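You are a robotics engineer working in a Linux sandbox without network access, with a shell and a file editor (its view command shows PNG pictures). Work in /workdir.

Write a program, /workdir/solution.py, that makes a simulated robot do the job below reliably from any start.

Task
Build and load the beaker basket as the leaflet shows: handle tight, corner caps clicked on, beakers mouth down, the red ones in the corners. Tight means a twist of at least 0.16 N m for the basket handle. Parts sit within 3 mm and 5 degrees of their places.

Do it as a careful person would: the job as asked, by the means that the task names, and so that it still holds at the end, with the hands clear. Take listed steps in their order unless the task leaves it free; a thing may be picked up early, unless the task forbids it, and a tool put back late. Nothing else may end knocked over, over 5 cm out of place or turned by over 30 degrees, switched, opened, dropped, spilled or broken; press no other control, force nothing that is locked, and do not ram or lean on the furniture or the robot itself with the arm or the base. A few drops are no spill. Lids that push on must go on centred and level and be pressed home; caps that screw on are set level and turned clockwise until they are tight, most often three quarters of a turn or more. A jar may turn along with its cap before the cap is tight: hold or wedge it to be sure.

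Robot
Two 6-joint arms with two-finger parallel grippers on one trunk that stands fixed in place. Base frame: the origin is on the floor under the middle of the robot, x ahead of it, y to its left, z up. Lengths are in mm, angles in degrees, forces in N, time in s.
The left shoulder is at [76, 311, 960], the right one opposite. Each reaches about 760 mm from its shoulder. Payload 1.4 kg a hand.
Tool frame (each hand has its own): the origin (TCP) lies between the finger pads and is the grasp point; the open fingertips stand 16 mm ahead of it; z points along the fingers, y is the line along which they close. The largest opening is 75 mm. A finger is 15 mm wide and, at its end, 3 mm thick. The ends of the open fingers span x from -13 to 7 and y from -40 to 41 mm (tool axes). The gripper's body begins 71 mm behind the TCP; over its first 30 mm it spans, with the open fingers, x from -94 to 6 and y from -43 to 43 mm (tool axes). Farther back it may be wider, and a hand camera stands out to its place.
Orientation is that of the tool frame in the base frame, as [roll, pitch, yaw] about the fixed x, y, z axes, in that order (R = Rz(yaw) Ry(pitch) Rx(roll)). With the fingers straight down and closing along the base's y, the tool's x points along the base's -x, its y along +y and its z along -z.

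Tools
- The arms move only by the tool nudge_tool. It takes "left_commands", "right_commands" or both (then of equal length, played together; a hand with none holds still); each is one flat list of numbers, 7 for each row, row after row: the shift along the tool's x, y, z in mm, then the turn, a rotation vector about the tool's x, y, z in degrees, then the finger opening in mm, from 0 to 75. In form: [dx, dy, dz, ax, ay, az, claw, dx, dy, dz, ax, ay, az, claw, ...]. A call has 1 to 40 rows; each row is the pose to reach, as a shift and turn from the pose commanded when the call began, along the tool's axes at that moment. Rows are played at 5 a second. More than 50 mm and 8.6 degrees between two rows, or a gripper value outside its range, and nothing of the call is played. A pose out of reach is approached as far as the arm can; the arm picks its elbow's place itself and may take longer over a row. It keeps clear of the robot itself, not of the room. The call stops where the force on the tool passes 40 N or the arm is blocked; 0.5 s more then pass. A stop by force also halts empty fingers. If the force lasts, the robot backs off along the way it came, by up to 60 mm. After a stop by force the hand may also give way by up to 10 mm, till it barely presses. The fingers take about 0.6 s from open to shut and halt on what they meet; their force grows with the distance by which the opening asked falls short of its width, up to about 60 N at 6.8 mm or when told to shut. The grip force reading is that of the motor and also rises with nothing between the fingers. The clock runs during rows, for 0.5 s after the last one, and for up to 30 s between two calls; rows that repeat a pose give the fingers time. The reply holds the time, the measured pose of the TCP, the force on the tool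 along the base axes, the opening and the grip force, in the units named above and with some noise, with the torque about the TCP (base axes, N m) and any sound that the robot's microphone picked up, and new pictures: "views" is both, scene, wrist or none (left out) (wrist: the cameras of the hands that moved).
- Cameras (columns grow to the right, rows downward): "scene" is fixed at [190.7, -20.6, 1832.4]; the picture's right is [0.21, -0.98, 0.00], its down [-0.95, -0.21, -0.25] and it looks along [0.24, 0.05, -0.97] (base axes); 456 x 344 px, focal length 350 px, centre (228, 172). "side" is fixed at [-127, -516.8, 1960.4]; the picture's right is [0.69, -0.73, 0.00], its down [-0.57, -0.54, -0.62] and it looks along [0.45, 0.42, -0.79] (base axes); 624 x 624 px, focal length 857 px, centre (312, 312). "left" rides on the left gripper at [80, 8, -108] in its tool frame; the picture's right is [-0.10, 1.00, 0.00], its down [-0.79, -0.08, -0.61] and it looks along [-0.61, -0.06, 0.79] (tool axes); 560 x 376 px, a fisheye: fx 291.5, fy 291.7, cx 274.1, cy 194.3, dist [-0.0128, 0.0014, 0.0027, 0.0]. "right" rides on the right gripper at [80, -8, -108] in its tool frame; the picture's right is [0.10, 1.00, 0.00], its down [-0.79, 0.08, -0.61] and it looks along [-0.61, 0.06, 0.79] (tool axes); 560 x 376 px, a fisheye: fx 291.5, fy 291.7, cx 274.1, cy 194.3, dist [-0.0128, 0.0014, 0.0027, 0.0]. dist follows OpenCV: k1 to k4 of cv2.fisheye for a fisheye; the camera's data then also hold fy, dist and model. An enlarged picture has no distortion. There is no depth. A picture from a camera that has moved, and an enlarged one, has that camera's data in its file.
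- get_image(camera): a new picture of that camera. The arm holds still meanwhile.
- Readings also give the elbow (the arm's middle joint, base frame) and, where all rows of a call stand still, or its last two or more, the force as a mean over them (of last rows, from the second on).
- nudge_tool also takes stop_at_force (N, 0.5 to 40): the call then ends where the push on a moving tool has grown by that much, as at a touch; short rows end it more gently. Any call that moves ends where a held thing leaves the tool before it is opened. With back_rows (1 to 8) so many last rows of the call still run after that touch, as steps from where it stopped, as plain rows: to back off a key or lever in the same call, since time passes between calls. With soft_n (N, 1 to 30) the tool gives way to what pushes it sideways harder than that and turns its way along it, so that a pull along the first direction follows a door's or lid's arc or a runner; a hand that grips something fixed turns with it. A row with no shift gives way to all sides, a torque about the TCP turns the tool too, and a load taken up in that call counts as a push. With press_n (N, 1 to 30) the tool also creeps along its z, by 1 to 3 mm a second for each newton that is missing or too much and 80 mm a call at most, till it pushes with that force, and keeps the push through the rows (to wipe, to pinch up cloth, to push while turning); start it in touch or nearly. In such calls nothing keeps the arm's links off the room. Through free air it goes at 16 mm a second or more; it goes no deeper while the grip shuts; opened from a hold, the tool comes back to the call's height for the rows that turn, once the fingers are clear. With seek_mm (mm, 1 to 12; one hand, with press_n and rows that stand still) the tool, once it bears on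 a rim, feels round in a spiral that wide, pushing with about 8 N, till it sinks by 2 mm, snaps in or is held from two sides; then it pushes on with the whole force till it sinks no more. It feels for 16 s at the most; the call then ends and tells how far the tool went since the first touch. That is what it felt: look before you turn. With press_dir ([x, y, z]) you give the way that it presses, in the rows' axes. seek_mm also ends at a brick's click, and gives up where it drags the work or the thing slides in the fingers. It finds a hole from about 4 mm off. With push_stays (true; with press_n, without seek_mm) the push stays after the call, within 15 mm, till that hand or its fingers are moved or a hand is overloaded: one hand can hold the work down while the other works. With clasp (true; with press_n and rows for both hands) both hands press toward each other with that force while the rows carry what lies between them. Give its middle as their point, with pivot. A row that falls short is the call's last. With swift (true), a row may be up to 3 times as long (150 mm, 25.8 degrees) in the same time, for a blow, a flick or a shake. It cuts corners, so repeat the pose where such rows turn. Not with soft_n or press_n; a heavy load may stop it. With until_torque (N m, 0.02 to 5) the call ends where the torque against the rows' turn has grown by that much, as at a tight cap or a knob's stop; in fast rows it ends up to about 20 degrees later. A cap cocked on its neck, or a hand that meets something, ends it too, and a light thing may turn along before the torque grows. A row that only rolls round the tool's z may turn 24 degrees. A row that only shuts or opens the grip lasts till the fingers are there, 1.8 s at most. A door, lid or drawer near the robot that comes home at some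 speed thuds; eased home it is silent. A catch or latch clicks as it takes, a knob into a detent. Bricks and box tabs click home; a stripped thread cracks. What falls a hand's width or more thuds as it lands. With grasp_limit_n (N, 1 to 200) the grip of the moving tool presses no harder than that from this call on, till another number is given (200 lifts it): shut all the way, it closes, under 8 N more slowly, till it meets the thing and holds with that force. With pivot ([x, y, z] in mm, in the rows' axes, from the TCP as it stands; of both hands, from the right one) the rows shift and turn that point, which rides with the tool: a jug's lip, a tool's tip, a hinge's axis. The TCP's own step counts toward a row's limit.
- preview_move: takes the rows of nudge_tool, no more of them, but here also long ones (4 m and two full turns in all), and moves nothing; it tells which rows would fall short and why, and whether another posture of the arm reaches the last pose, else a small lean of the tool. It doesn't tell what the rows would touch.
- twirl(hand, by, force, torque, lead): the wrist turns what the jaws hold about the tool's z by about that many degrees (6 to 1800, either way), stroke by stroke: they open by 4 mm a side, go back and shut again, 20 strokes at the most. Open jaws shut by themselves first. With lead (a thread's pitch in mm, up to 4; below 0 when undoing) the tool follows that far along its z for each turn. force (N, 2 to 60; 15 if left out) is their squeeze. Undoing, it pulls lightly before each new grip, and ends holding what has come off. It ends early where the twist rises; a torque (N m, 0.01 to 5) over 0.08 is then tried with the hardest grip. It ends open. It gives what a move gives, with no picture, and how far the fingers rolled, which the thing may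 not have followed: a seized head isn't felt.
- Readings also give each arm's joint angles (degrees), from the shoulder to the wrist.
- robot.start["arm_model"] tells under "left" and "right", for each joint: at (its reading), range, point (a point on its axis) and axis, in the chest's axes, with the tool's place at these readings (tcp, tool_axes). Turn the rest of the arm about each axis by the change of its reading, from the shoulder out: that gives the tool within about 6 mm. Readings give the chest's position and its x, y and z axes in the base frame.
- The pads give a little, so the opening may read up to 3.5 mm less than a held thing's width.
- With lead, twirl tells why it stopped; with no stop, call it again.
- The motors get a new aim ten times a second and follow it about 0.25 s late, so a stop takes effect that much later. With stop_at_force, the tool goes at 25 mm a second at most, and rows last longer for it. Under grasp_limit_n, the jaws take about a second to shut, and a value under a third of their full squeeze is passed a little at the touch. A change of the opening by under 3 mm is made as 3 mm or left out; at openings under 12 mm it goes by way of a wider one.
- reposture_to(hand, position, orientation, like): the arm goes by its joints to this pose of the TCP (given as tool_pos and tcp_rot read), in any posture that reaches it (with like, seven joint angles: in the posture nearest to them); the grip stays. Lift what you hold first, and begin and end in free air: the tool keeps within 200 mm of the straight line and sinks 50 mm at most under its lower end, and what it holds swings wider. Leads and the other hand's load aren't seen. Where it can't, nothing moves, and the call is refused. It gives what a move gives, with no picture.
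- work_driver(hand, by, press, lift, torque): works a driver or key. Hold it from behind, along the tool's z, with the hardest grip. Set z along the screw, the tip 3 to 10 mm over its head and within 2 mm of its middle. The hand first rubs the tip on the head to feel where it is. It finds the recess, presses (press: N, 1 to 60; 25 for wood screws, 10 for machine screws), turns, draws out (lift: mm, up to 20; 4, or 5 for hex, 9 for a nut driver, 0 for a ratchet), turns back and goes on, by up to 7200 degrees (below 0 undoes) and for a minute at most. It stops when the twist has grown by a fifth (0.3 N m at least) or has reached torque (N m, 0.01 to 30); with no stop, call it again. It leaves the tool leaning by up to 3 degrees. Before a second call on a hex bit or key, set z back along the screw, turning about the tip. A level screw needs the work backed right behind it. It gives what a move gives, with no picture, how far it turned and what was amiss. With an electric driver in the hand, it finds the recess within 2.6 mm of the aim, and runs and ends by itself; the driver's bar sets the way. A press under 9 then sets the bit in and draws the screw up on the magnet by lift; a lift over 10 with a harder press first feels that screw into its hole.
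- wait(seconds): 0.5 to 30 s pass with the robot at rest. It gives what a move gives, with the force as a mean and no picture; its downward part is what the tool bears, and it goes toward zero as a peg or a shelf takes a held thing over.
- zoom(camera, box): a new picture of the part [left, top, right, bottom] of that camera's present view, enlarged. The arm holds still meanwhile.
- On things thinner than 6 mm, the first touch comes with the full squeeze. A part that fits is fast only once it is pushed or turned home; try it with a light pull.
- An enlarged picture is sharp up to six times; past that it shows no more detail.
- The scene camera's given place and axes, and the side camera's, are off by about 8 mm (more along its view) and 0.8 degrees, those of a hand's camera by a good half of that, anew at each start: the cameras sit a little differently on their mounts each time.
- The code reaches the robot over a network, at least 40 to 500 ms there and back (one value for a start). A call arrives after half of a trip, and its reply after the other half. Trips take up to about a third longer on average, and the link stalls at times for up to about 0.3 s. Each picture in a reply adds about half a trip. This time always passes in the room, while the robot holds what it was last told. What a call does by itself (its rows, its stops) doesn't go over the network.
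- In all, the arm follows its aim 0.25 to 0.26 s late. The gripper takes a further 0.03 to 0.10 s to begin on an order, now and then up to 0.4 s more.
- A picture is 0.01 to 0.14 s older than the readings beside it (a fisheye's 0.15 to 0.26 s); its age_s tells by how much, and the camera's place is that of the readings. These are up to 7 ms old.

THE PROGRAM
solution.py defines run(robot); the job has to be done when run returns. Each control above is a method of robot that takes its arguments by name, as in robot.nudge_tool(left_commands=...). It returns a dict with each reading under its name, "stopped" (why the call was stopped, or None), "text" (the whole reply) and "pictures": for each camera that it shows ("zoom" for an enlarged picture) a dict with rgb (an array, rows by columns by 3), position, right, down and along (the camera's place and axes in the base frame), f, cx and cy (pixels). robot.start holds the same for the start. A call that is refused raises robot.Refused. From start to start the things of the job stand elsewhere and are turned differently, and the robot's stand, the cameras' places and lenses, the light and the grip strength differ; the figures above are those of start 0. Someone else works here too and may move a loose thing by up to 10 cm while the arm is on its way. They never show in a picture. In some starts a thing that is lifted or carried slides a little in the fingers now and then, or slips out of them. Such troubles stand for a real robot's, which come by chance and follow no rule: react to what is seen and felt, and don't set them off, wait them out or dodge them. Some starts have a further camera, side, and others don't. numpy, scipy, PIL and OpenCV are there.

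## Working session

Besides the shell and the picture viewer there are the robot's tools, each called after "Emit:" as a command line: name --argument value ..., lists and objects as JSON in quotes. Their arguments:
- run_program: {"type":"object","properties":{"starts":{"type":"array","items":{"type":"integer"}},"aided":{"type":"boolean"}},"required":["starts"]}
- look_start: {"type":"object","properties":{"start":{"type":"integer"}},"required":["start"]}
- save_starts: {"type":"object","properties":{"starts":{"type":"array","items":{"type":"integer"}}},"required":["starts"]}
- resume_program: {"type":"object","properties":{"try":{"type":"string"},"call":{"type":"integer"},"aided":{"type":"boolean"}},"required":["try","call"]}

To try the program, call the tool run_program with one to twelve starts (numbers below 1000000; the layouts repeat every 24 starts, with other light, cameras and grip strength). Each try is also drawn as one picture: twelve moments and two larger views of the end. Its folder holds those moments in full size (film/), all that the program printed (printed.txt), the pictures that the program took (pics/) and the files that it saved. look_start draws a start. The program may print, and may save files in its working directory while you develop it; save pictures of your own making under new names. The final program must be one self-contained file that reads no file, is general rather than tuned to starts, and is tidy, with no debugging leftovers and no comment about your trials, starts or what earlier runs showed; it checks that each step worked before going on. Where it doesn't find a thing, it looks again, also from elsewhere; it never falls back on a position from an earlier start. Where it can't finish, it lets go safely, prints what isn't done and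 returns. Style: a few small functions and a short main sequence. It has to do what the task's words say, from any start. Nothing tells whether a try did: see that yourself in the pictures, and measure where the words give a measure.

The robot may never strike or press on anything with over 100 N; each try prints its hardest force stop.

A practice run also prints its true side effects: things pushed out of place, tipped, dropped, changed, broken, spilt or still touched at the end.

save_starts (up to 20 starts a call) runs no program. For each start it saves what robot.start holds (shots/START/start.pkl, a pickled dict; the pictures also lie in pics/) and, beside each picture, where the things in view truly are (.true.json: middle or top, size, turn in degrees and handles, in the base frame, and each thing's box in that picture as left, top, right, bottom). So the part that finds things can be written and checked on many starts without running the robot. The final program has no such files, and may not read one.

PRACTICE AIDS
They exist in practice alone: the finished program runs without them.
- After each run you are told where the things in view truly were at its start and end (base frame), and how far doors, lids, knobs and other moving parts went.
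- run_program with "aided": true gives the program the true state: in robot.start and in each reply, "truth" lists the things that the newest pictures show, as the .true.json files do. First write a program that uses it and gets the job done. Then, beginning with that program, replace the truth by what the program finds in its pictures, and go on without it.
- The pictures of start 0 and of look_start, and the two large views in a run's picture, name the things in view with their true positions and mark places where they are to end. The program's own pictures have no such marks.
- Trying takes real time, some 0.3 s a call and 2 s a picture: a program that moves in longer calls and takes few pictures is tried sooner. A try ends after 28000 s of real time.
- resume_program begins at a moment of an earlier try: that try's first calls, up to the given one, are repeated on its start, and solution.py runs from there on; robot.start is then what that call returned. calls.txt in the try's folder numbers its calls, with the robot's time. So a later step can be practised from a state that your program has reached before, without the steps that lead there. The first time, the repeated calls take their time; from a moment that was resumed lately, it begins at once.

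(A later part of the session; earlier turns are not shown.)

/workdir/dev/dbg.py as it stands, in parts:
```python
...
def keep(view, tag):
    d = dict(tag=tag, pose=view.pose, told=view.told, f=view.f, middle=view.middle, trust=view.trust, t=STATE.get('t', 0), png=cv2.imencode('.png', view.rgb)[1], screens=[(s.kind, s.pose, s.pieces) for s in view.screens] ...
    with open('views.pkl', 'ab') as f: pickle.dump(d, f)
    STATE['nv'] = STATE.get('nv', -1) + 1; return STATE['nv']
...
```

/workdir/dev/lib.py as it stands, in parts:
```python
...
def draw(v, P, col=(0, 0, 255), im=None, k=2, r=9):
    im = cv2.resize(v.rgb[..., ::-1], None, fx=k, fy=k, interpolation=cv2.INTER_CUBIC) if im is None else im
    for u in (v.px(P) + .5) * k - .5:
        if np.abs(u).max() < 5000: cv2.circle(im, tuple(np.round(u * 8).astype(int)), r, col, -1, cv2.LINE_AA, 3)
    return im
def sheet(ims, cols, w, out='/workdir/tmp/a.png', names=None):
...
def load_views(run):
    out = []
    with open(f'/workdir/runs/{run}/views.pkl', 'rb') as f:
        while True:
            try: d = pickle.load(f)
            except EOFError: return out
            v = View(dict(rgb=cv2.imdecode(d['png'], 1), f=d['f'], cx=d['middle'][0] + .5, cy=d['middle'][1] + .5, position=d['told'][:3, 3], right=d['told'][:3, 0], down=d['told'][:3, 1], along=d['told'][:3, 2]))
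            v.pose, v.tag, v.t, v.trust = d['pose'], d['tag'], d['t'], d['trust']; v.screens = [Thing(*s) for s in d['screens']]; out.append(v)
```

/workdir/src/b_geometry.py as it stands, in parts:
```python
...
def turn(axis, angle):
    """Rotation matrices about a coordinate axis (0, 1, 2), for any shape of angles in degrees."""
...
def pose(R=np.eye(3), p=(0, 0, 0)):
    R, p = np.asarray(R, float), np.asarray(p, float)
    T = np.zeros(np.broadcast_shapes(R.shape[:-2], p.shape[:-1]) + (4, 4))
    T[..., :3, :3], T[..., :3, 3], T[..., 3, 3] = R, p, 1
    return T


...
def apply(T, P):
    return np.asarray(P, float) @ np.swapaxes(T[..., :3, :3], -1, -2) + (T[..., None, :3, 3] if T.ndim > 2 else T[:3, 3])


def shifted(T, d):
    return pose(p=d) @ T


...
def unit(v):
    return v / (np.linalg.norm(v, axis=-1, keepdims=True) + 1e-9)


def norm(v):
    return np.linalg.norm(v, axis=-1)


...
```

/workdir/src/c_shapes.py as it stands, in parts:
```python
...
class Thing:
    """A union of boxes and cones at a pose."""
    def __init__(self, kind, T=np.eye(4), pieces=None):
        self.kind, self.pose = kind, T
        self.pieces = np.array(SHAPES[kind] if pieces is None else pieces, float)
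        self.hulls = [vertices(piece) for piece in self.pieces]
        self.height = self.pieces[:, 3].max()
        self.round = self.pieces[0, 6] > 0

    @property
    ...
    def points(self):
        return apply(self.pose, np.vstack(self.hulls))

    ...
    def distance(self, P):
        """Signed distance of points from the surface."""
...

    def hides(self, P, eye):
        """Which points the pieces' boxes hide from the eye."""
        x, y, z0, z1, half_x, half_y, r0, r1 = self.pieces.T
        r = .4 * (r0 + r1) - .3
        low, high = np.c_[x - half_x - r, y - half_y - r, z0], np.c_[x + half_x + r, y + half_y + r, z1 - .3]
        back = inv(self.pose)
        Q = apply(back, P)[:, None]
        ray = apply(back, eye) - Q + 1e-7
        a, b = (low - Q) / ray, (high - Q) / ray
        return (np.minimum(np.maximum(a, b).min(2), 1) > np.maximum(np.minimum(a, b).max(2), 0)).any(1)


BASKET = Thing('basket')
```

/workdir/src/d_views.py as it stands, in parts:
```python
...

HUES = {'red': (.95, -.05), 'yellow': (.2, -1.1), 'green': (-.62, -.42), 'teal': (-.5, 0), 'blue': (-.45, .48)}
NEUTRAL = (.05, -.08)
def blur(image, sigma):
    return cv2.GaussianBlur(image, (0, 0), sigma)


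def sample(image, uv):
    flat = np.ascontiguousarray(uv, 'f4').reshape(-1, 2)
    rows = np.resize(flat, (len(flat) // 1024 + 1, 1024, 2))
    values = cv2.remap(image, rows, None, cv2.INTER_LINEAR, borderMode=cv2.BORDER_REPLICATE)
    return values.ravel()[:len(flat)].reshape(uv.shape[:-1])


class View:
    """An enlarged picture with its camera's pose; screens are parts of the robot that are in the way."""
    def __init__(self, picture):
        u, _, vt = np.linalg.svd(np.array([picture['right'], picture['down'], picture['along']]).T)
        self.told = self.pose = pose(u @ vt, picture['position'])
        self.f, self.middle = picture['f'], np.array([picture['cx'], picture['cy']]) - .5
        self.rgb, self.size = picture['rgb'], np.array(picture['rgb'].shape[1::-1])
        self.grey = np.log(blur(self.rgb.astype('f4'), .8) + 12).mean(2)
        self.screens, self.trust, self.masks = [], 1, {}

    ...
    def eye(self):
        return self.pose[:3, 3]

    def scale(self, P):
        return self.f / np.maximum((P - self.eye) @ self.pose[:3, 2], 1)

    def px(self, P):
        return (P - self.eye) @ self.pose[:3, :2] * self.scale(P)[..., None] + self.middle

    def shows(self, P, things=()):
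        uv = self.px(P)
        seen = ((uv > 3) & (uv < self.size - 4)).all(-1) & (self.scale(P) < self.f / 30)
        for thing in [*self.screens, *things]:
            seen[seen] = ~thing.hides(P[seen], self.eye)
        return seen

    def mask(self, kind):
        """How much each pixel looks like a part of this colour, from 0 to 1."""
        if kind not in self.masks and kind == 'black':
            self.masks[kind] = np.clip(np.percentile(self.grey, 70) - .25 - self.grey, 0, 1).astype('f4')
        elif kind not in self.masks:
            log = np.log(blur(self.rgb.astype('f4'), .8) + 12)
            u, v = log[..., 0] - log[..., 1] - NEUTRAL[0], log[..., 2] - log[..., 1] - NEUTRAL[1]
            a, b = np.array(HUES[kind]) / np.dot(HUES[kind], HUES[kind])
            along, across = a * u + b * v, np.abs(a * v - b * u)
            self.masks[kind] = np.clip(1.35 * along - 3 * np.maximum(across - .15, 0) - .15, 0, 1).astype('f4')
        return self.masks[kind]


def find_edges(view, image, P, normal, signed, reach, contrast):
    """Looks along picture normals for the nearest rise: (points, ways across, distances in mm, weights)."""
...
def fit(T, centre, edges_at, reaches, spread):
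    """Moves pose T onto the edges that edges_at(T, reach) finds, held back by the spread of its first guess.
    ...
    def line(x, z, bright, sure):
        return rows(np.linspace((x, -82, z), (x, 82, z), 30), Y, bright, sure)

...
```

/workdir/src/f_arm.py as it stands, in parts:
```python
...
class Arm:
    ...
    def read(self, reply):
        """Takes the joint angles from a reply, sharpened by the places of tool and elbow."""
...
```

View /workdir/tmp/a.png

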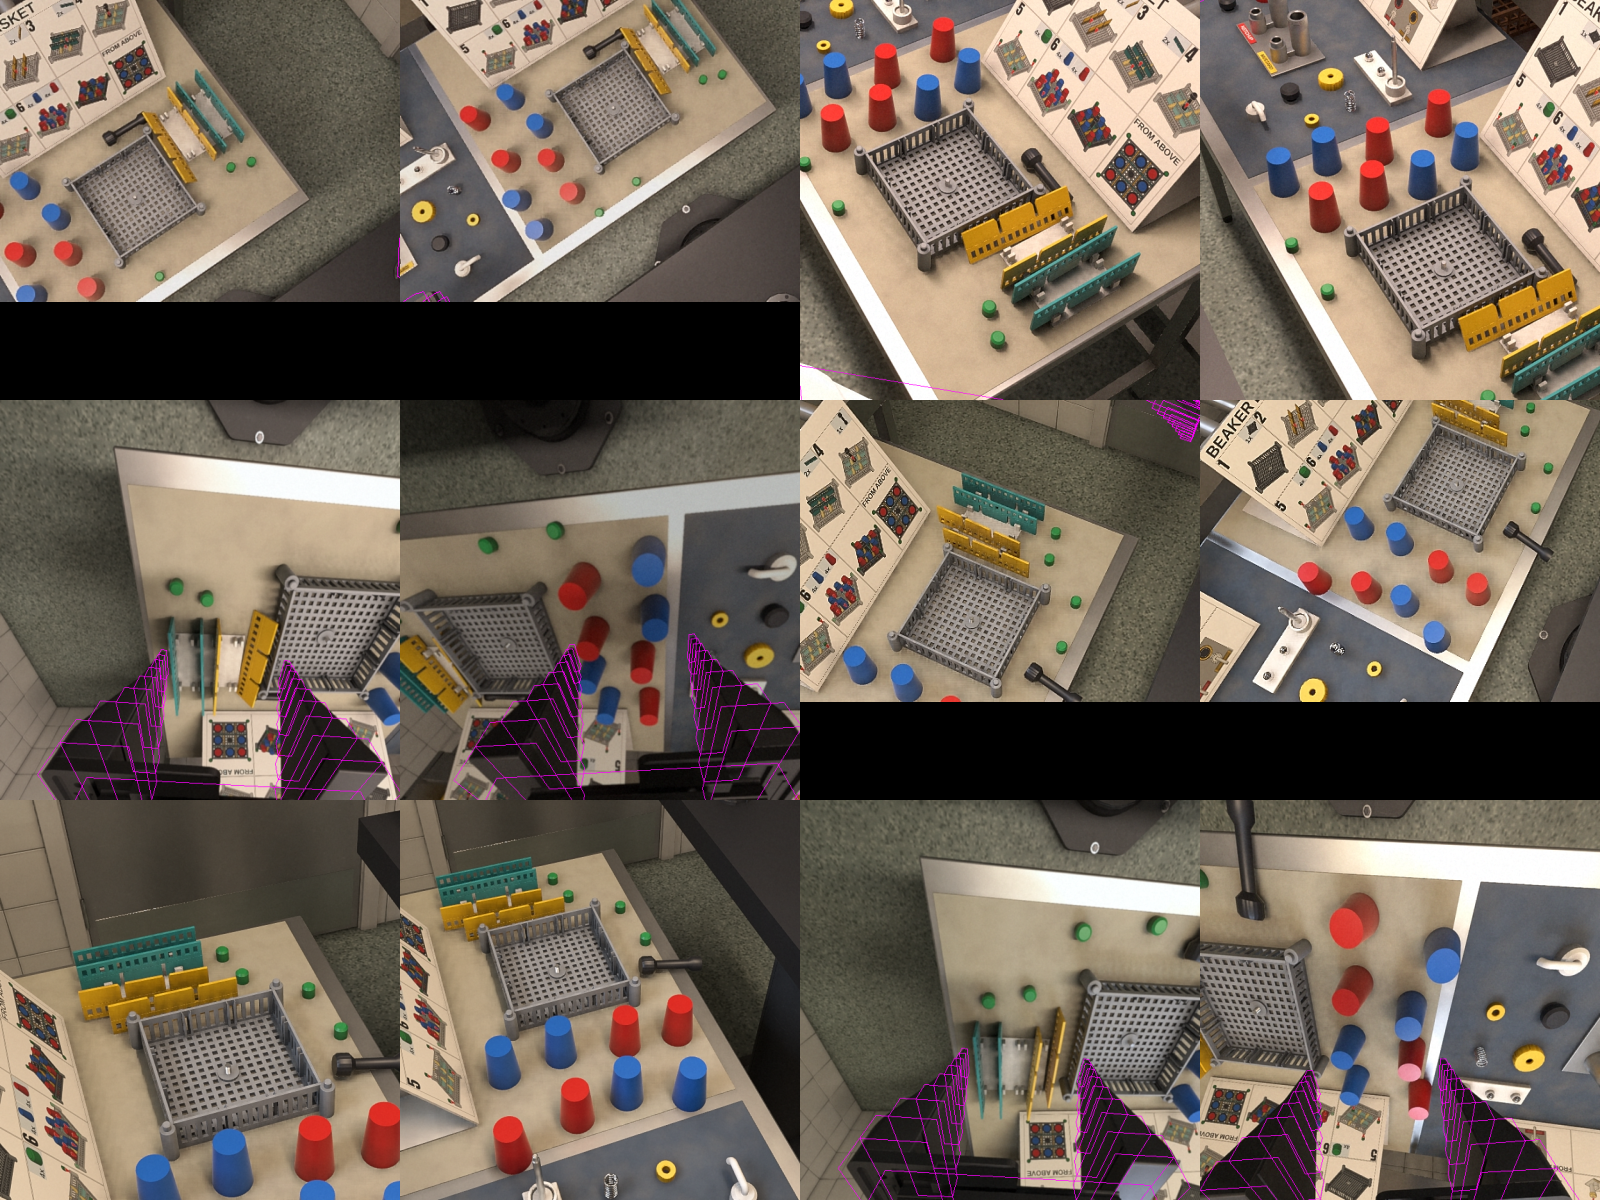

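```bash
cd /workdir; python3 - <<'E'
s=open('src/d_views.py').read()
s=s.replace('''            self.masks[kind] = np.clip(np.percentile(self.grey, 70) - .25 - self.grey, 0, 1).astype('f4')''','''            span = int(40 * self.f / max(1.3 * self.eye[2], 140))
            self.masks[kind] = np.clip(.15 + cv2.blur(self.grey, (span, span)) - self.grey, 0, 1)''')
s=s.replace('''    def mask(self, kind):''','''    def cover(self, things):
        """The pixels that these things take up."""
        image = np.zeros(self.grey.shape, 'u1')
        for thing in things:
            for hull in thing.hulls:
                uv = np.clip(self.px(apply(thing.pose, hull)), -9999, 9999)
                cv2.fillConvexPoly(image, cv2.convexHull(uv.round().astype('i4')), 1)
        return image > 0

    def mask(self, kind):''')
s=s.replace('''    def shows(self, P, things=()):
        uv = self.px(P)
        seen = ((uv > 3) & (uv < self.size - 4)).all(-1) & (self.scale(P) < self.f / 30)
        for thing in [*self.screens, *things]:''','''    def frames(self, P):
        uv = self.px(P)
        return ((uv > 3) & (uv < self.size - 4)).all(-1) & (self.scale(P) < self.f / 30)

    def shows(self, P, things=()):
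        seen = self.frames(P)
        for thing in [*self.screens, *things]:''')
s=s.replace("np.log(blur(self.rgb.astype('f4'), .8) + 12).mean(2)\n","np.log(blur(self.rgb.astype('f4'), .8) + 12).mean(2)\n")
open('src/d_views.py','w').write(s)
E
cat > src/e_parts.py <<'E'
# ---------------------------------------------------------------- the parts in pictures

def outline(thing, view):
    """Points of the thing's outline in a view, with the picture normals that point inward."""
    found, rims = [], []
    for hull in thing.hulls:
        P = apply(thing.pose, hull)
        if view.scale(P).max() > view.f / 20:
            return np.zeros((0, 3)), np.zeros((0, 2))
        P = P[cv2.convexHull(view.px(P).astype('f4'), returnPoints=False)[:, 0]]
        uv, after = view.px(P), np.roll(P, -1, 0)
        inward = unit(np.roll(uv, -1, 0) - uv)[:, ::-1] * (-1, 1)
        length = np.r_[0, np.cumsum(norm(np.cross(after - P, unit(P - view.eye))))]
        at = np.interp(np.arange(.5, length[-1], 1.5 if thing.height < 30 else 3), length, np.arange(len(length)))
        edge = at.astype(int)
        found.append((P[edge] + (after - P)[edge] * (at - edge)[:, None], inward[edge]))
        rims.append((inward, (uv * inward).sum(1)))
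    P, inward = map(np.vstack, zip(*found))
    beyond = view.px(P) - inward
    free = np.all([(beyond @ normal.T - level).min(1) < 0 for normal, level in rims], 0)
    return P[free], inward[free]


def refit(thing, views, others, reaches, spread):
    """Moves the thing onto its outline in the views; gives the share of the outline that agrees, and its length."""
    def edges_at(T, reach):
        thing.pose, found = T, [np.zeros((0, 9))]
        for view in views:
            P, inward = outline(thing, view)
            seen = view.shows(P, [other for other in others if other.may_hide(thing, view.eye)])
            if seen.any():
                found.append(find_edges(view, view.mask(thing.kind), P[seen], inward[seen], True, reach, .1))
                found[-1][:, 8] = np.maximum(found[-1][:, 8], view.blur)
        return np.vstack(found)

    thing.pose, _, agree = fit(thing.pose, thing.centre, edges_at, reaches, spread)
    return agree.sum() / (len(agree) + 5), len(agree)


def resting_spread(thing, shift):
    """How far a thing that rests on the table may be from its guess, as an information matrix."""
    level = turn(2, np.degrees(np.arctan2(thing.pose[1, 0], thing.pose[0, 0])))
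    tilts = (1, 1) if thing.round and abs(thing.pose[2, 2]) > .9 else (4, 4) if thing.round else (10, 1)
    axes = np.kron(np.eye(2), level)
    return axes @ np.diag(1 / np.square([shift, shift, 2, *tilts, shift])) @ axes.T


def resting_poses(kind, fallen):
    """The ways in which a thing may rest with its middle over the origin."""
    yaws = np.arange(0, 360, 10)
    if kind in ('yellow', 'teal'):
        yaws = np.arange(-90, 90, 2.5)
        ways = [turn(2, yaws) @ turn(0, roll) for roll in ((90, -90, 60, -60) if fallen else (0, 15, -15, 32, -32))]
    elif kind == 'black':
        ways = [turn(2, [0])] if fallen else [turn(2, yaws) @ turn(1, 88)]
    else:
        ways = [turn(2, yaws) @ turn(1, 90 if kind == 'green' else 95), turn(0, [180])] if fallen else [turn(2, [0])]
    thing = Thing(kind)
    for R in ways:
        T = pose(R, -R @ thing.centre)
        yield shifted(T, -Z * apply(T[0], np.vstack(thing.hulls))[:, 2].min())


def likeness(kind, views, others):
    """A function that tells how well points in space match the kind's colour in all views that have them."""
    images = []
    for view in views:
        mask = view.mask(kind)
        grown = cv2.dilate(mask, np.ones((3, 3)))
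        hidden = view.cover([*view.screens, *others]) & (grown < .5 if kind != 'black' else True)
        for colour in HUES:
            hidden |= (view.mask(colour) > .4) & (colour != kind)
        images.append((view, np.where(hidden, 0, grown).astype('f4'), (~hidden).astype('f4')))

    def rate(P):
        total, count = np.zeros(P.shape[:-1]), np.full(P.shape[:-1], .4)
        for view, mask, free in images:
            uv, framed = view.px(P), view.frames(P)
            total += sample(mask, uv) * framed
            count += sample(free, uv) * framed
        return total / count
    return rate


def search(kind, count, views, others, fallen=False):
    """Up to count things of a kind that the views show, apart from the others."""
    rate, model = likeness(kind, views, others), Thing(kind)
    skin = model.skin()[::2]
    grid = np.stack([*np.mgrid[-260:330:3, -380:400:3], np.zeros((197, 260))], -1).reshape(-1, 3)
    guesses = []
    for T in resting_poses(kind, fallen):
        value = rate(grid + apply(T[0], model.centre))
        places = grid[np.argsort(-value)[:min((value > .2).sum(), 2500 if len(T) == 1 else 400)]]
        if len(places):
            value = np.array([rate(places[:, None] + apply(one, skin)).mean(1) for one in T])
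            guesses += [(value[i, k], shifted(T[i], places[k])) for k, i in enumerate(value.argmax(0))]
    found, tried = [], []
    for value, T in sorted(guesses, key=lambda guess: -guess[0]):
        if value < .2 or len(tried) > 8 + 3 * count or sum(share > .6 for share, _ in found) >= count:
            break
        thing = Thing(kind, T)
        body, good = apply(T, skin), [other for share, other in found if share > .6]
        if any(norm(body - before).mean() < 9 for before in tried) or any(overlap(thing, other) for other in good + others):
            continue
        tried.append(body)
        share, length = refit(thing, views, others + good, (7, 4, 3), resting_spread(thing, 10))
        if share > .33 and length > 20 and rate(apply(thing.pose, skin)).mean() > .25:
            found.append((share, thing))
    best = []
    for _, thing in sorted(found, key=lambda pair: -pair[0]):
        if not any(overlap(thing, other) for other in best + others):
            best.append(thing)
    return best[:count]


def overlap(thing, other):
    """Whether a good part of the thing lies in the other."""
    if norm(thing.centre - other.centre) > 200:
        return False
    slack = 4 if not other.round and other.kind == thing.kind else 0
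    return (other.distance(apply(thing.pose, thing.skin())) < slack).mean() > .15


E
python3 - <<'E'
s=open('/workdir/src/c_shapes.py').read()
s=s.replace('''    def hides(self, P, eye):''','''    def may_hide(self, other, eye):
        ray = other.centre - eye
        along = np.clip((self.centre - eye) @ ray / (ray @ ray), 0, 1)
        return norm(eye + along * ray - self.centre) < self.radius + other.radius

    def hides(self, P, eye):''')
s=s.replace('''        self.round = self.pieces[0, 6] > 0
''','''        self.radius = norm(np.vstack(self.hulls) - Z * self.height / 2).max()
        self.round = self.pieces[0, 6] > 0
''')
open('/workdir/src/c_shapes.py','w').write(s)
s=open('/workdir/src/d_views.py').read()
s=s.replace("self.screens, self.trust, self.masks = [], 1, {}","self.screens, self.blur, self.masks = [], .8, {}")
open('/workdir/src/d_views.py','w').write(s)
E
sed -i 's/trust=view.trust/blur=view.blur/' dev/dbg.py; sed -i "s/v.pose, v.tag, v.t, v.trust = d\['pose'\], d\['tag'\], d\['t'\], d\['trust'\]/v.pose, v.tag, v.t, v.blur = d['pose'], d['tag'], d['t'], d.get('blur', .8)/" dev/lib.py
cat >> dev/lib.py <<'E'
def show(v, things, k=1):
    im = cv2.resize(v.rgb[..., ::-1], None, fx=k, fy=k, interpolation=cv2.INTER_CUBIC)
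    for t in things:
        P, _ = outline(t, v)
        if len(P): draw(v, P[v.shows(P, [o for o in things if o is not t])], (255, 0, 255), im, k, 5)
    return im
def truth_of(start):
    out = {}
    for f in glob.glob(f'/workdir/shots/{start % 24}/pics/*.true.json'):
        for t in json.load(open(f))['things']: out[tuple(t['centre'])] = t
    return list(out.values())
def basket_of(start):
    c = min((t['centre'] for t in truth_of(start) if t['name'] == 'divider'), key=lambda c: c[1])
    return np.array([round((c[0] - 60) / 50) * 50, round((c[1] + 220) / 50) * 50 + 40, 742.])
E
cat > tmp/t4.py <<'E'
exec(open('/workdir/dev/lib.py').read())
ims=[]
for run in sys.argv[2:]:
    s=int(run.split('start')[1]); V=[v for v in load_views(run)[:6] if v.tag in sys.argv[1]]; B=basket_of(s); tr=np.array([t['centre'] for t in truth_of(s)])-B; found=[BASKET]; out=''
    for kind,n in (('red',4),('blue',4),('yellow',2),('teal',2),('green',4),('black',1)):
        t0=time.time(); F=search(kind,n,V,found); out+=f'\n  {kind} {len(F)}/{n} {time.time()-t0:.1f}s '
        for t in F:
            e=t.centre-tr[norm(tr-t.centre).argmin()]; sh=refit(t,V,found+[o for o in F if o is not t],(3,),resting_spread(t,10)); out+=' %s%.2f'%(e.round(1),sh[0])
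        found+=F
    print(run,out); ims+=[show(v,found[1:]) for v in V[-4:]]
sheet(ims,4,400)
E
python3 tmp/t4.py scene,side,left,right 011_start7 011_start12 011_start17 011_start4
```

```text
011_start7 
  red 4/4 0.4s  [ 5.6  0.8 -0.7]0.82 [ 5.5 -0.2 -0.2]0.80 [6. 0. 0.]0.74 [ 5.5  0.2 -0.2]0.77
  blue 3/4 0.6s  [6.9 0.1 0.1]0.57 [ 6.7 -1.5 -0.5]0.54 [5.7 0.  0.3]0.53
  yellow 1/2 2.7s  [ 6.2  1.2 -2.1]0.83
  teal 2/2 2.7s  [ 5.6 -1.7 -2. ]0.60 [ 6.1 -4.4 -2.6]0.60
  green 4/4 0.5s  [ 4.3 -0.4 -1.8]0.75 [ 3.3  0.3 -1.2]0.73 [  15.3 -103.9   -1.5]0.62 [ 4.7 -0.2 -1.6]0.60
  black 1/1 0.5s  [ 4.9 -1.6 -2.4]0.79
011_start12 
  red 4/4 0.3s  [4.9 0.6 0.4]0.87 [5.  0.1 0.6]0.84 [5.1 0.8 0.3]0.82 [5.3 0.5 0.4]0.76
  blue 4/4 0.2s  [ 5.1  0.2 -0.2]0.71 [ 5.8 -0.8 -0.5]0.70 [5.1 0.3 0.3]0.66 [ 5.5 -0.7 -0.2]0.66
  yellow 2/2 2.3s  [ 5.1 -0.8 -1.6]0.84 [ 5.  -0.3 -1.5]0.68
  teal 2/2 2.8s  [ 4.5 -3.4 -2.4]0.76 [ 5.  -2.  -3.3]0.56
  green 4/4 0.2s  [ 3.9 -0.2 -1.7]0.78 [ 4.8  0.  -2.3]0.72 [ 4.3 -0.5 -2.3]0.72 [ 17.2 -94.5  -2.2]0.71
  black 1/1 1.1s  [5.6 4.  3. ]0.72
011_start17 
  red 4/4 0.3s  [ 5.   0.7 -0.1]0.79 [ 4.8  0.9 -0.2]0.78 [ 4.9  0.7 -0.5]0.70 [ 4.8  0.9 -0. ]0.68
  blue 4/4 0.2s  [ 5.8  0.2 -0.2]0.80 [ 6.4  0.4 -0.5]0.79 [5.1 0.6 0.2]0.78 [5.7 0.6 0.3]0.73
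  yellow 2/2 3.0s  [4.2 5.  2.6]0.61 [-2.6 -6.8  1.1]0.41
  teal 2/2 2.4s  [ 5.  -0.8 -1.2]0.78 [ 4.7 -0.9 -0.9]0.72
  green 4/4 0.2s  [ 4.2 -0.4 -1. ]0.86 [ 4.5 -0.1 -1.3]0.85 [106.1 108.7 -16.4]0.79 [ 5.7 -0.2 -1.9]0.78
  black 1/1 0.6s  [ 4.2 -0.2 -1.2]0.84
011_start4 
  red 4/4 0.4s  [ 5.5  0.5 -0.8]0.87 [ 5.3  0.5 -0.9]0.79 [ 5.8  1.  -0.5]0.77 [ 5.6  0.6 -1. ]0.71
  blue 4/4 0.2s  [ 6.4  1.6 -1. ]0.77 [ 6.7  0.7 -1.1]0.73 [ 6.2  0.3 -0.8]0.72 [5.  0.2 0.1]0.66
  yellow 2/2 3.0s  [ 6.2  0.4 -2. ]0.76 [-19.9  -0.3   2.5]0.60
  teal 2/2 2.4s  [ 6.8 -0.9 -0.9]0.80 [ 4.3 -0.6 -0.9]0.76
  green 4/4 0.2s  [ 5.2 -0.3 -0.5]0.81 [ 4.7 -0.3 -1.2]0.78 [ 4.5 -0.1 -2.1]0.78 [ 88.9  49.8 -18.2]0.75
  black 1/1 0.6s  [ 5.1 -0.5 -1.1]0.80
```

View /workdir/tmp/a.png

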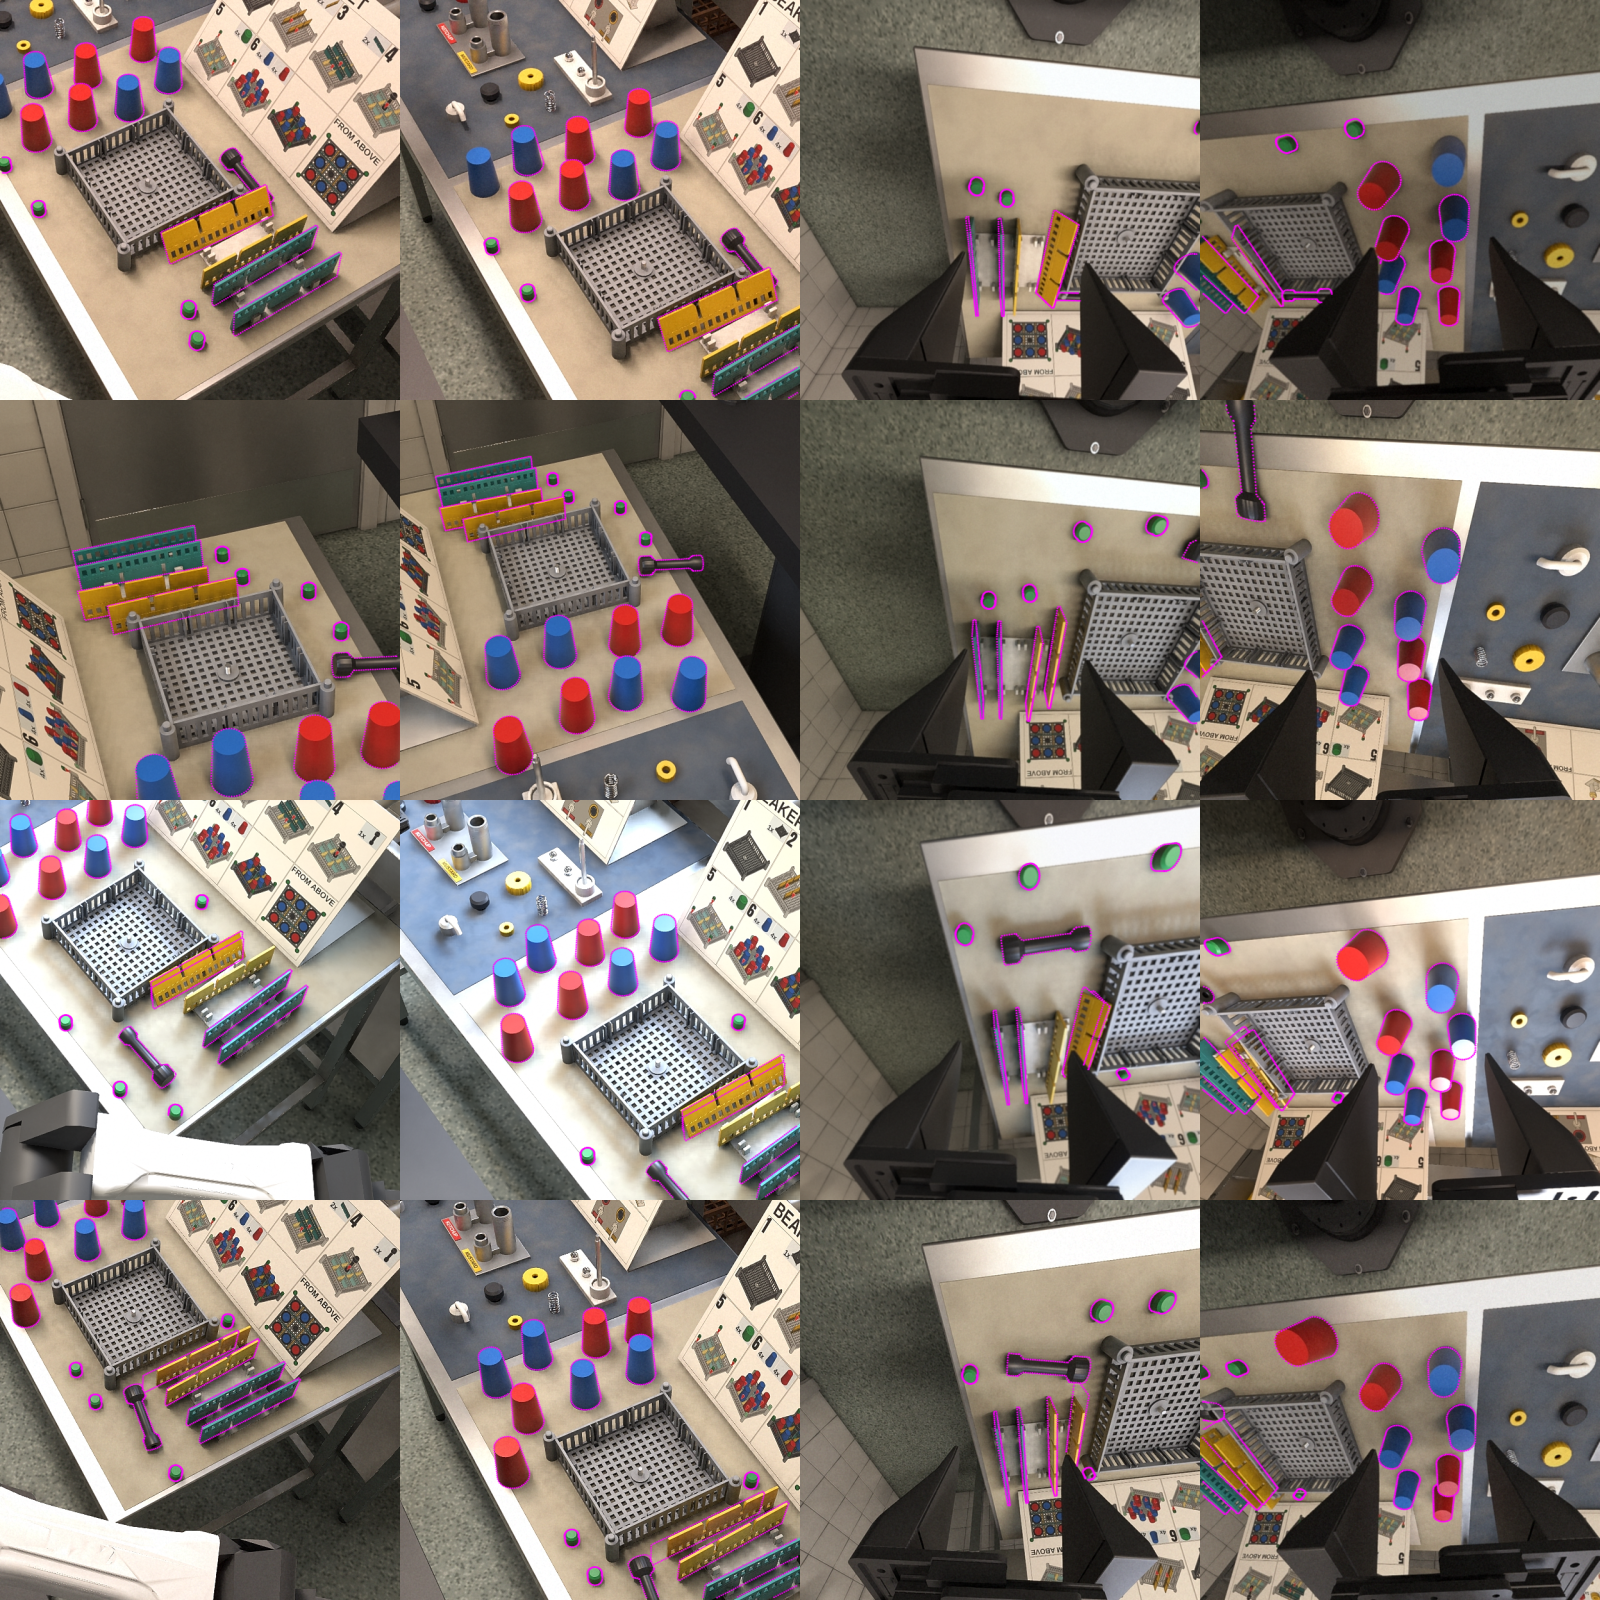

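```bash
cd /workdir; python3 - <<'E'
s=open('src/e_parts.py').read()
a=s.index('def likeness'); b=s.index('def overlap')
s=s[:a]+'''def likeness(kind, views, others):
    """A function that tells how well points in space match the kind's colour in all views that have them."""
    images = []
    for view in views:
        mask = cv2.dilate(view.mask(kind), np.ones((3, 3)))
        hidden = view.cover([*view.screens, *others]) & (mask < .3)
        hidden |= view.cover([other for other in [*view.screens, *others] if other.kind == kind], 2)
        hidden |= view.cover(view.screens, 2) & (kind == 'black')
        for colour in HUES:
            hidden |= (view.mask(colour) > .4) & (colour != kind)
        images.append((view, np.where(hidden, 0, mask).astype('f4'), (~hidden).astype('f4')))

    def rate(P):
        total, count = np.zeros(P.shape[:-1]), np.full(P.shape[:-1], .5)
        for view, mask, free in images:
            uv, framed = view.px(P), view.frames(P)
            total += sample(mask, uv) * framed
            count += sample(free, uv) * framed
        return total / count
    return rate


def guesses(kind, rate, fallen):
    """Resting poses all over the table, the likeliest first."""
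    model = Thing(kind)
    skin, ends = model.skin(), np.vstack(model.hulls)[::5 if model.round else 1]
    outward = unit(ends - model.centre)
    grid = np.stack([*np.mgrid[-270:330:3, -390:390:3], np.zeros((200, 260))], -1).reshape(-1, 3)
    poses = []
    for T in resting_poses(kind, fallen):
        value = rate(grid + apply(T[0], model.centre))
        places = grid[np.argsort(-value)[:min((value > .12).sum(), 900)]]
        value = rate(places[:, None, None] + apply(T, skin[np.linspace(1, len(skin) - 2, 4).astype(int)])).mean(-1)
        place, way = np.unravel_index(np.argsort(-value, None)[:700], value.shape)
        poses.append(shifted(T[way], places[place]))
    T = np.concatenate(poses)
    inside, rim, shell = (rate(apply(T, P)).mean(1) for P in (skin, ends - 4 * outward, ends + 7 * outward))
    value = inside + .6 * (rim - shell)
    return T[np.argsort(-value)[:(value > .2).sum()]]


def search(kind, views, others, fallen=False):
    """The likeliest thing of a kind that the views show apart from the others, or None."""
    rate, tried, best = likeness(kind, views, others), [], (.35, None)
    for T in guesses(kind, rate, fallen):
        thing = Thing(kind, T)
        if any(norm(thing.points() - before).mean() < 8 for before in tried) or any(overlap(thing, o) for o in others):
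            continue
        tried.append(thing.points())
        share, length = refit(thing, views, others, (8, 5, 3, 3), resting_spread(thing, 10))
        likely = rate(apply(thing.pose, thing.skin())).mean()
        if share > best[0] and length > 20 and likely > .2 and not any(overlap(thing, other) for other in others):
            best = share, thing
        if len(tried) >= (2 if best[0] > .75 else 5 if best[0] > .55 else 10):
            break
    return best[1]


'''+s[b:]
s=s.replace("yaws = np.arange(-90, 90, 2.5)","yaws = np.arange(-90, 90, 3)")
s=s.replace("[shift, shift, 2, *tilts, shift]","[shift, shift, 3, *tilts, shift]")
open('src/e_parts.py','w').write(s)
s=open('src/d_views.py').read()
s=s.replace('''    def cover(self, things):''','''    def cover(self, things, margin=0):''').replace("        return image > 0\n","        return cv2.dilate(image, np.ones((2 * margin + 1,) * 2)) > 0\n")
s=s.replace('''            u, v = log[..., 0] - log[..., 1] - NEUTRAL[0], log[..., 2] - log[..., 1] - NEUTRAL[1]
''','''            tint = log[..., ::2] - log[..., 1:2]
            some = tint[::5, ::5]
            u, v = (tint - np.median(np.vstack([some[norm(some - NEUTRAL) < .35], NEUTRAL]), 0)).transpose(2, 0, 1)
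''')
s=s.replace("HUES = {'red': (.95, -.05), 'yellow': (.2, -1.1), 'green': (-.62, -.42), 'teal': (-.5, 0), 'blue': (-.45, .48)}","HUES = {'red': (.9, -.02), 'yellow': (.16, -1), 'green': (-.62, -.38), 'teal': (-.52, .04), 'blue': (-.48, .54)}")
open('src/d_views.py','w').write(s)
s=open('dev/lib.py').read()
s=s.replace("round((c[0] - 60) / 50) * 50,","round((c[0] - 60) / 50) * 50 - 5,")
open('dev/lib.py','w').write(s)
E
cat > tmp/t4.py <<'E'
exec(open('/workdir/dev/lib.py').read())
ims=[]
for run in sys.argv[2:]:
    s=int(run.split('start')[1]); V=[v for v in load_views(run)[:6] if v.tag in sys.argv[1]]; B=basket_of(s); tr=np.array([t['centre'] for t in truth_of(s)])-B; found=[BASKET]; out=''; T0=time.time()
    for kind,n in (('red',4),('blue',4),('yellow',2),('teal',2),('green',4),('black',1)):
        F=[]
        for i in range(n):
            t=search(kind,V,found+F)
            if t: F.append(t)
        out+=f' | {kind}'+('' if len(F)==n else f' MISSING {n-len(F)}')
        for t in F:
            sh=refit(t,V,found+[o for o in F if o is not t],(3,),resting_spread(t,10)); e=t.centre-tr[norm(tr-t.centre).argmin()]; out+=' %s/%d'%('%.0f'%norm(e) if norm(e)<3 else '?' if kind=='green' and norm(e)>25 else e.round(0),100*sh[0])
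        found+=F
    print(run,'%.0fs'%(time.time()-T0),out); ims+=[show(v,found[1:]) for v in V[-4:]]
sheet(ims,4,400)
E
for c in scene,side,left,right scene,left,right scene; do python3 tmp/t4.py $c 011_start7 011_start12 011_start17 011_start4; done
```

```text
011_start7 10s  | red 1/79 1/81 1/73 1/76 | blue 2/64 1/64 2/64 1/57 | yellow 3/83 1/71 | teal 3/75 2/70 | green 3/80 3/80 ?/70 [ 1.  1. -3.]/67 | black [ 1. -1. -4.]/79
011_start12 10s  | red 1/87 1/83 1/77 1/74 | blue 0/76 1/72 1/71 1/71 | yellow 2/82 2/69 | teal [-0. -4.  0.]/78 [ 0. -2. -3.]/57 | green 2/80 3/79 3/77 ?/76 | black [ -59. -135.  -21.]/39
011_start17 10s  | red 1/82 1/81 2/75 1/74 | blue 1/75 1/74 1/73 2/71 | yellow 2/79 [ 2. -1. -4.]/66 | teal 1/74 1/78 | green 2/84 3/82 2/75 ?/73 | black [121.  66.   5.]/40
011_start4 9s  | red 1/87 2/78 1/80 2/71 | blue 3/76 [ 2.  1. -2.]/73 3/73 0/66 | yellow [ 1. -0.  3.]/75 1/76 | teal 1/78 2/74 | green 1/79 2/76 3/75 ?/72 | black [-29. 139. -10.]/39
011_start7 6s  | red 1/77 1/80 1/75 1/74 | blue 2/61 1/59 3/59 [ 4.  0. -2.]/56 | yellow 2/85 [ 2. -1. -2.]/74 | teal [ 2. -2. -3.]/83 2/75 | green 3/80 3/77 ?/73 [ 2.  1. -4.]/75 | black [ 1. -1. -4.]/86
011_start12 5s  | red 1/84 0/83 1/71 1/65 | blue 1/72 2/66 [ 2. -1. -2.]/67 1/64 | yellow [ 1. -1. -3.]/82 2/79 | teal [ 1. -2. -3.]/74 [ 3. -4.  1.]/67 | green [-0. -1. -4.]/80 3/77 ?/76 [ 0. -0. -4.]/76 | black [-1.  2.  3.]/56
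011_start17 6s  | red 1/80 1/81 1/67 1/71 | blue 2/73 1/68 1/66 2/56 | yellow 2/75 [-1. -1. -3.]/72 | teal 1/79 [ 0. -2. -3.]/85 | green 3/85 2/82 2/79 ?/73 | black [-78. 138.  -9.]/41
011_start4 6s  | red 1/85 1/75 2/81 2/72 | blue 3/75 [ 2.  1. -2.]/71 3/66 2/58 | yellow [ 1. -0.  3.]/75 [ 1. -1. -3.]/78 | teal [-0. -2. -3.]/83 2/79 | green 0/80 1/75 2/77 ?/72 | black 3/81
011_start7 3s  | red 1/85 1/83 1/85 1/81 | blue 2/72 2/65 3/55 [ 3.  2. -0.]/44 | yellow 1/79 [ 2. -2. -4.]/88 | teal [ 4. -3. -4.]/85 [ 5. -3. -4.]/81 | green 2/80 1/78 ?/85 0/81 | black 2/88
011_start12 3s  | red 1/79 1/82 1/79 1/75 | blue 1/72 1/73 1/73 1/67 | yellow 1/85 [ 2. -2. -5.]/80 | teal [ 4. -7. -4.]/65 [-0.  4. -4.]/66 | green 2/80 2/80 2/76 ?/76 | black [-1.  2.  4.]/83
011_start17 3s  | red 1/88 1/82 1/79 1/89 | blue 2/77 1/69 0/70 2/55 | yellow 2/79 [-0. -2. -5.]/89 | teal [ 2. -3. -4.]/85 [-0. -3. -5.]/84 | green ?/85 1/84 1/83 2/76 | black 2/59
011_start4 3s  | red 2/80 1/85 1/79 2/74 | blue 3/72 2/74 2/68 [-1.  4. -0.]/50 | yellow [ 3. -1.  0.]/88 [ 3. -2. -4.]/88 | teal [ 4. -2. -4.]/88 [ 4. -2. -4.]/85 | green 2/78 1/77 1/83 ?/73 | black 1/86
```

```bash
cd /workdir; python3 - <<'E'
s=open('src/e_parts.py').read()
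a=s.index('    skin, ends = model.skin()'); b=s.index('def search')
s=s[:a]+'''    skin, ends = model.skin(), np.vstack(model.hulls)[::5 if model.round else 1]
    rim = ends - 4 * unit(ends - model.centre)
    shell = ends + 8 * unit((ends - model.centre) * (1, 1, .1))
    shell = shell[model.distance(shell) > 4]
    grid = np.stack([*np.mgrid[-270:330:3, -390:390:3], np.zeros((200, 260))], -1).reshape(-1, 3)
    poses = []
    for T in resting_poses(kind, fallen):
        value = rate(grid + apply(T[0], model.centre))
        places = grid[np.argsort(-value)[:min((value > .12).sum(), 4000 if kind == 'black' else 800)]]
        few = [P[np.linspace(1, len(P) - 2, 4).astype(int)] for P in (skin, shell)]
        value = rate(places[:, None, None] + apply(T, np.vstack(few))) @ np.repeat([1, -.5], 4)
        place, way = np.unravel_index(np.argsort(-value, None)[:700], value.shape)
        poses.append(shifted(T[way], places[place]))
    T = np.concatenate(poses)
    value = np.array([1, .6, -.8]) @ [rate(apply(T, P)).mean(1) for P in (skin, rim, shell)]
    return T[np.argsort(-value)[:(value > .2).sum()]]


'''+s[b:]
s=s.replace('''        yield shifted(T, -Z * apply(T[0], np.vstack(thing.hulls))[:, 2].min())''','''        yield shifted(T, Z * (2 * (not thing.round) - apply(T[0], np.vstack(thing.hulls))[:, 2].min()))''')
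open('src/e_parts.py','w').write(s)
E
for c in scene,side,left,right scene,left,right; do python3 tmp/t4.py $c 011_start7 011_start12 011_start17 011_start4 | cut -d'|' -f1,4,5,7; done
python3 - <<'E'
exec(open('/workdir/dev/lib.py').read())
ims=[]
for s in range(24):
    st=pickle.load(open(f'shots/{s}/start.pkl','rb')); v=View(st['pictures']['scene']); B=basket_of(s); v.pose=shifted(v.told,-B)
    t=[x for x in json.load(open(glob.glob(f'shots/{s}/pics/*scene.true.json')[0]))['things'] if 'box' in x and x['name']!='divider']
    d=np.median([np.reshape(x['box'],(2,2)).mean(0)-.5-v.px(np.array(x['centre'])-B) for x in t],0)
    g=np.stack([*np.mgrid[330:-230:-2,380:-340:-2],np.zeros((280,360))],-1); uv=(v.px(g)+d).astype('f4'); im=cv2.remap(v.rgb[...,::-1],uv,None,1)
    for x in(100,200): cv2.line(im,(0,(330-x)//2),(360,(330-x)//2),(255,0,255))
    for y in(-200,0,200): cv2.line(im,((380-y)//2,0),((380-y)//2,280),(255,0,255))
    ims.append(im)
sheet(ims,6,270,names=range(24))
E
```

```text
011_start7 12s  | yellow 3/83 1/71 | teal 3/75 2/70 | black [ 1. -1. -4.]/79
011_start12 12s  | yellow 2/83 2/69 | teal [-0. -4.  0.]/78 [-0. -2. -3.]/57 | black [ -28. -104.  -19.]/37
011_start17 12s  | yellow 2/79 [ 2. -1. -4.]/66 | teal 1/74 1/77 | black [-12.  67. -10.]/38
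011_start4 12s  | yellow [ 1. -0.  3.]/75 2/77 | teal 1/78 2/74 | black 2/81
011_start7 8s  | yellow 2/85 3/74 | teal [ 2. -2. -3.]/83 2/75 | black [ 1. -1. -4.]/87
011_start12 8s  | yellow [ 1. -1. -3.]/82 2/79 | teal [ 1. -2. -3.]/74 [ 2. -4.  2.]/67 | black 1/83
011_start17 9s  | yellow 2/73 [-1. -1. -3.]/71 | teal 1/79 [ 0. -2. -2.]/85 | black [-13.  65.  -9.]/42
011_start4 8s  | yellow [ 1. -0.  3.]/75 [ 1. -1. -3.]/78 | teal 3/83 2/80 | black 3/81
```

View /workdir/tmp/a.png

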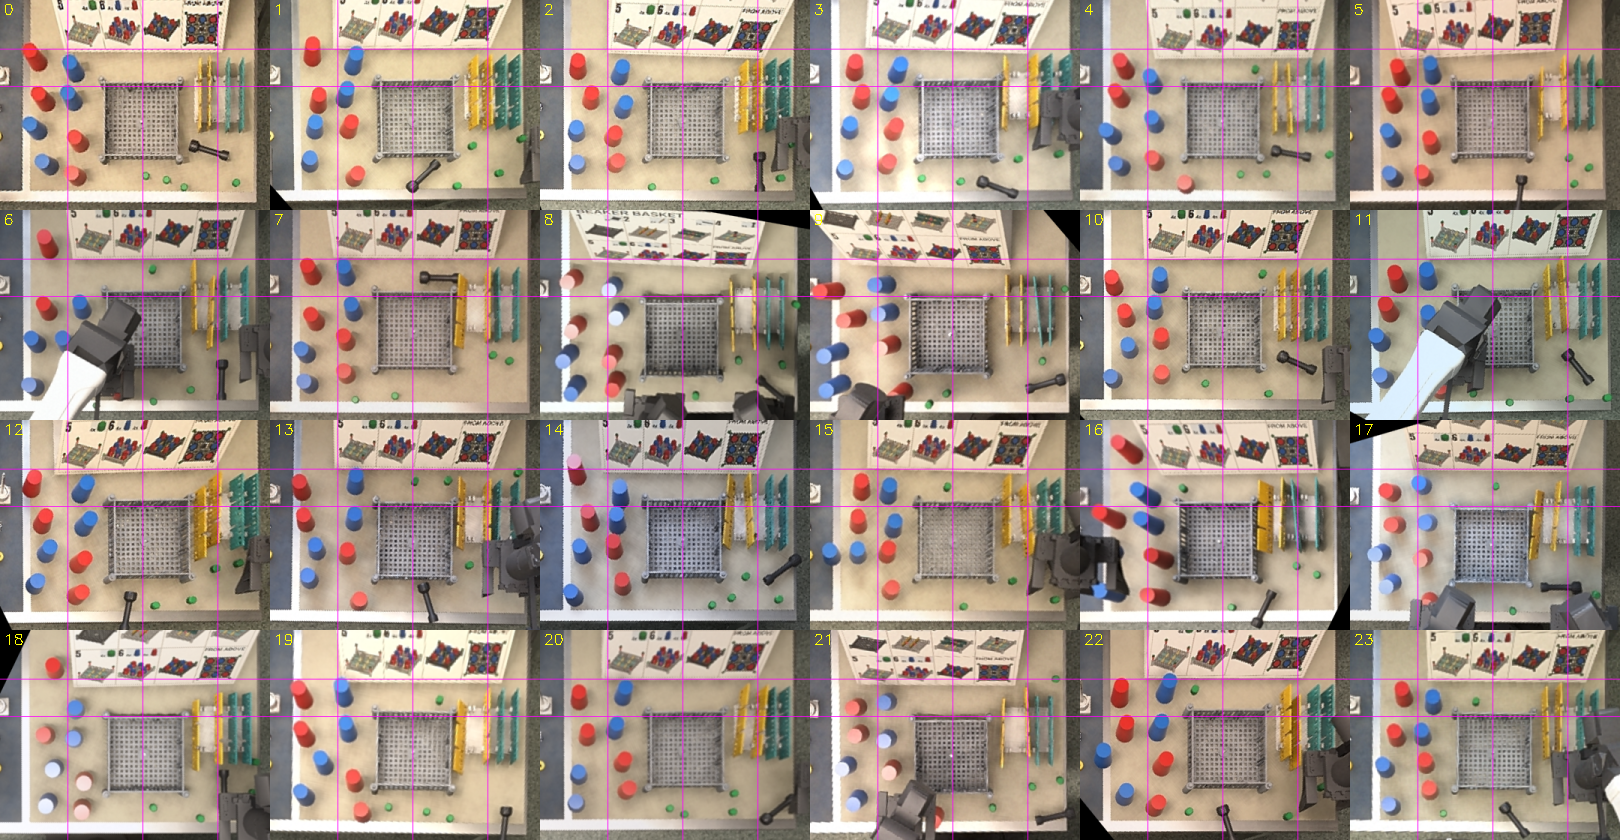

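```bash
cd /workdir
python3 - <<'E'
exec(open('/workdir/dev/lib.py').read())
ims=[]
for run,c in (('011_start17',(-110,-186,15)),('011_start12',(-184,49,12))):
    V=load_views(run); rate=likeness('black',V,[BASKET]); G=guesses('black',rate,False); C=apply(G,[[0,0,52]])[:,0]; d=norm(C-c); print(len(G),np.flatnonzero(d<10)[:5],C[:60:6].round(0).tolist(), rate(np.array([c],float)))
    ims+=[cv2.cvtColor((v.mask('black')*255).astype('u1'),8) for v in V[::2]]+[cv2.cvtColor((V[5].mask('black')*255).astype('u1'),8)]
sheet(ims,4,380)
E
```

```text
700 [] [[-57.0, 87.0, 15.0], [-3.0, 84.0, 15.0], [-21.0, -60.0, 15.0], [-9.0, 24.0, 15.0], [-54.0, -6.0, 15.0], [12.0, 81.0, 15.0], [-21.0, 24.0, 15.0], [30.0, 27.0, 15.0], [-51.0, -45.0, 15.0], [-24.0, 30.0, 15.0]] [0.3]
696 [188 213 589 617 642] [[12.0, 54.0, 15.0], [21.0, 39.0, 15.0], [-39.0, 78.0, 15.0], [-78.0, 54.0, 15.0], [30.0, 45.0, 15.0], [-48.0, -3.0, 15.0], [-45.0, 21.0, 15.0], [-21.0, 9.0, 15.0], [18.0, 18.0, 15.0], [33.0, 33.0, 15.0]] [0.25]
```

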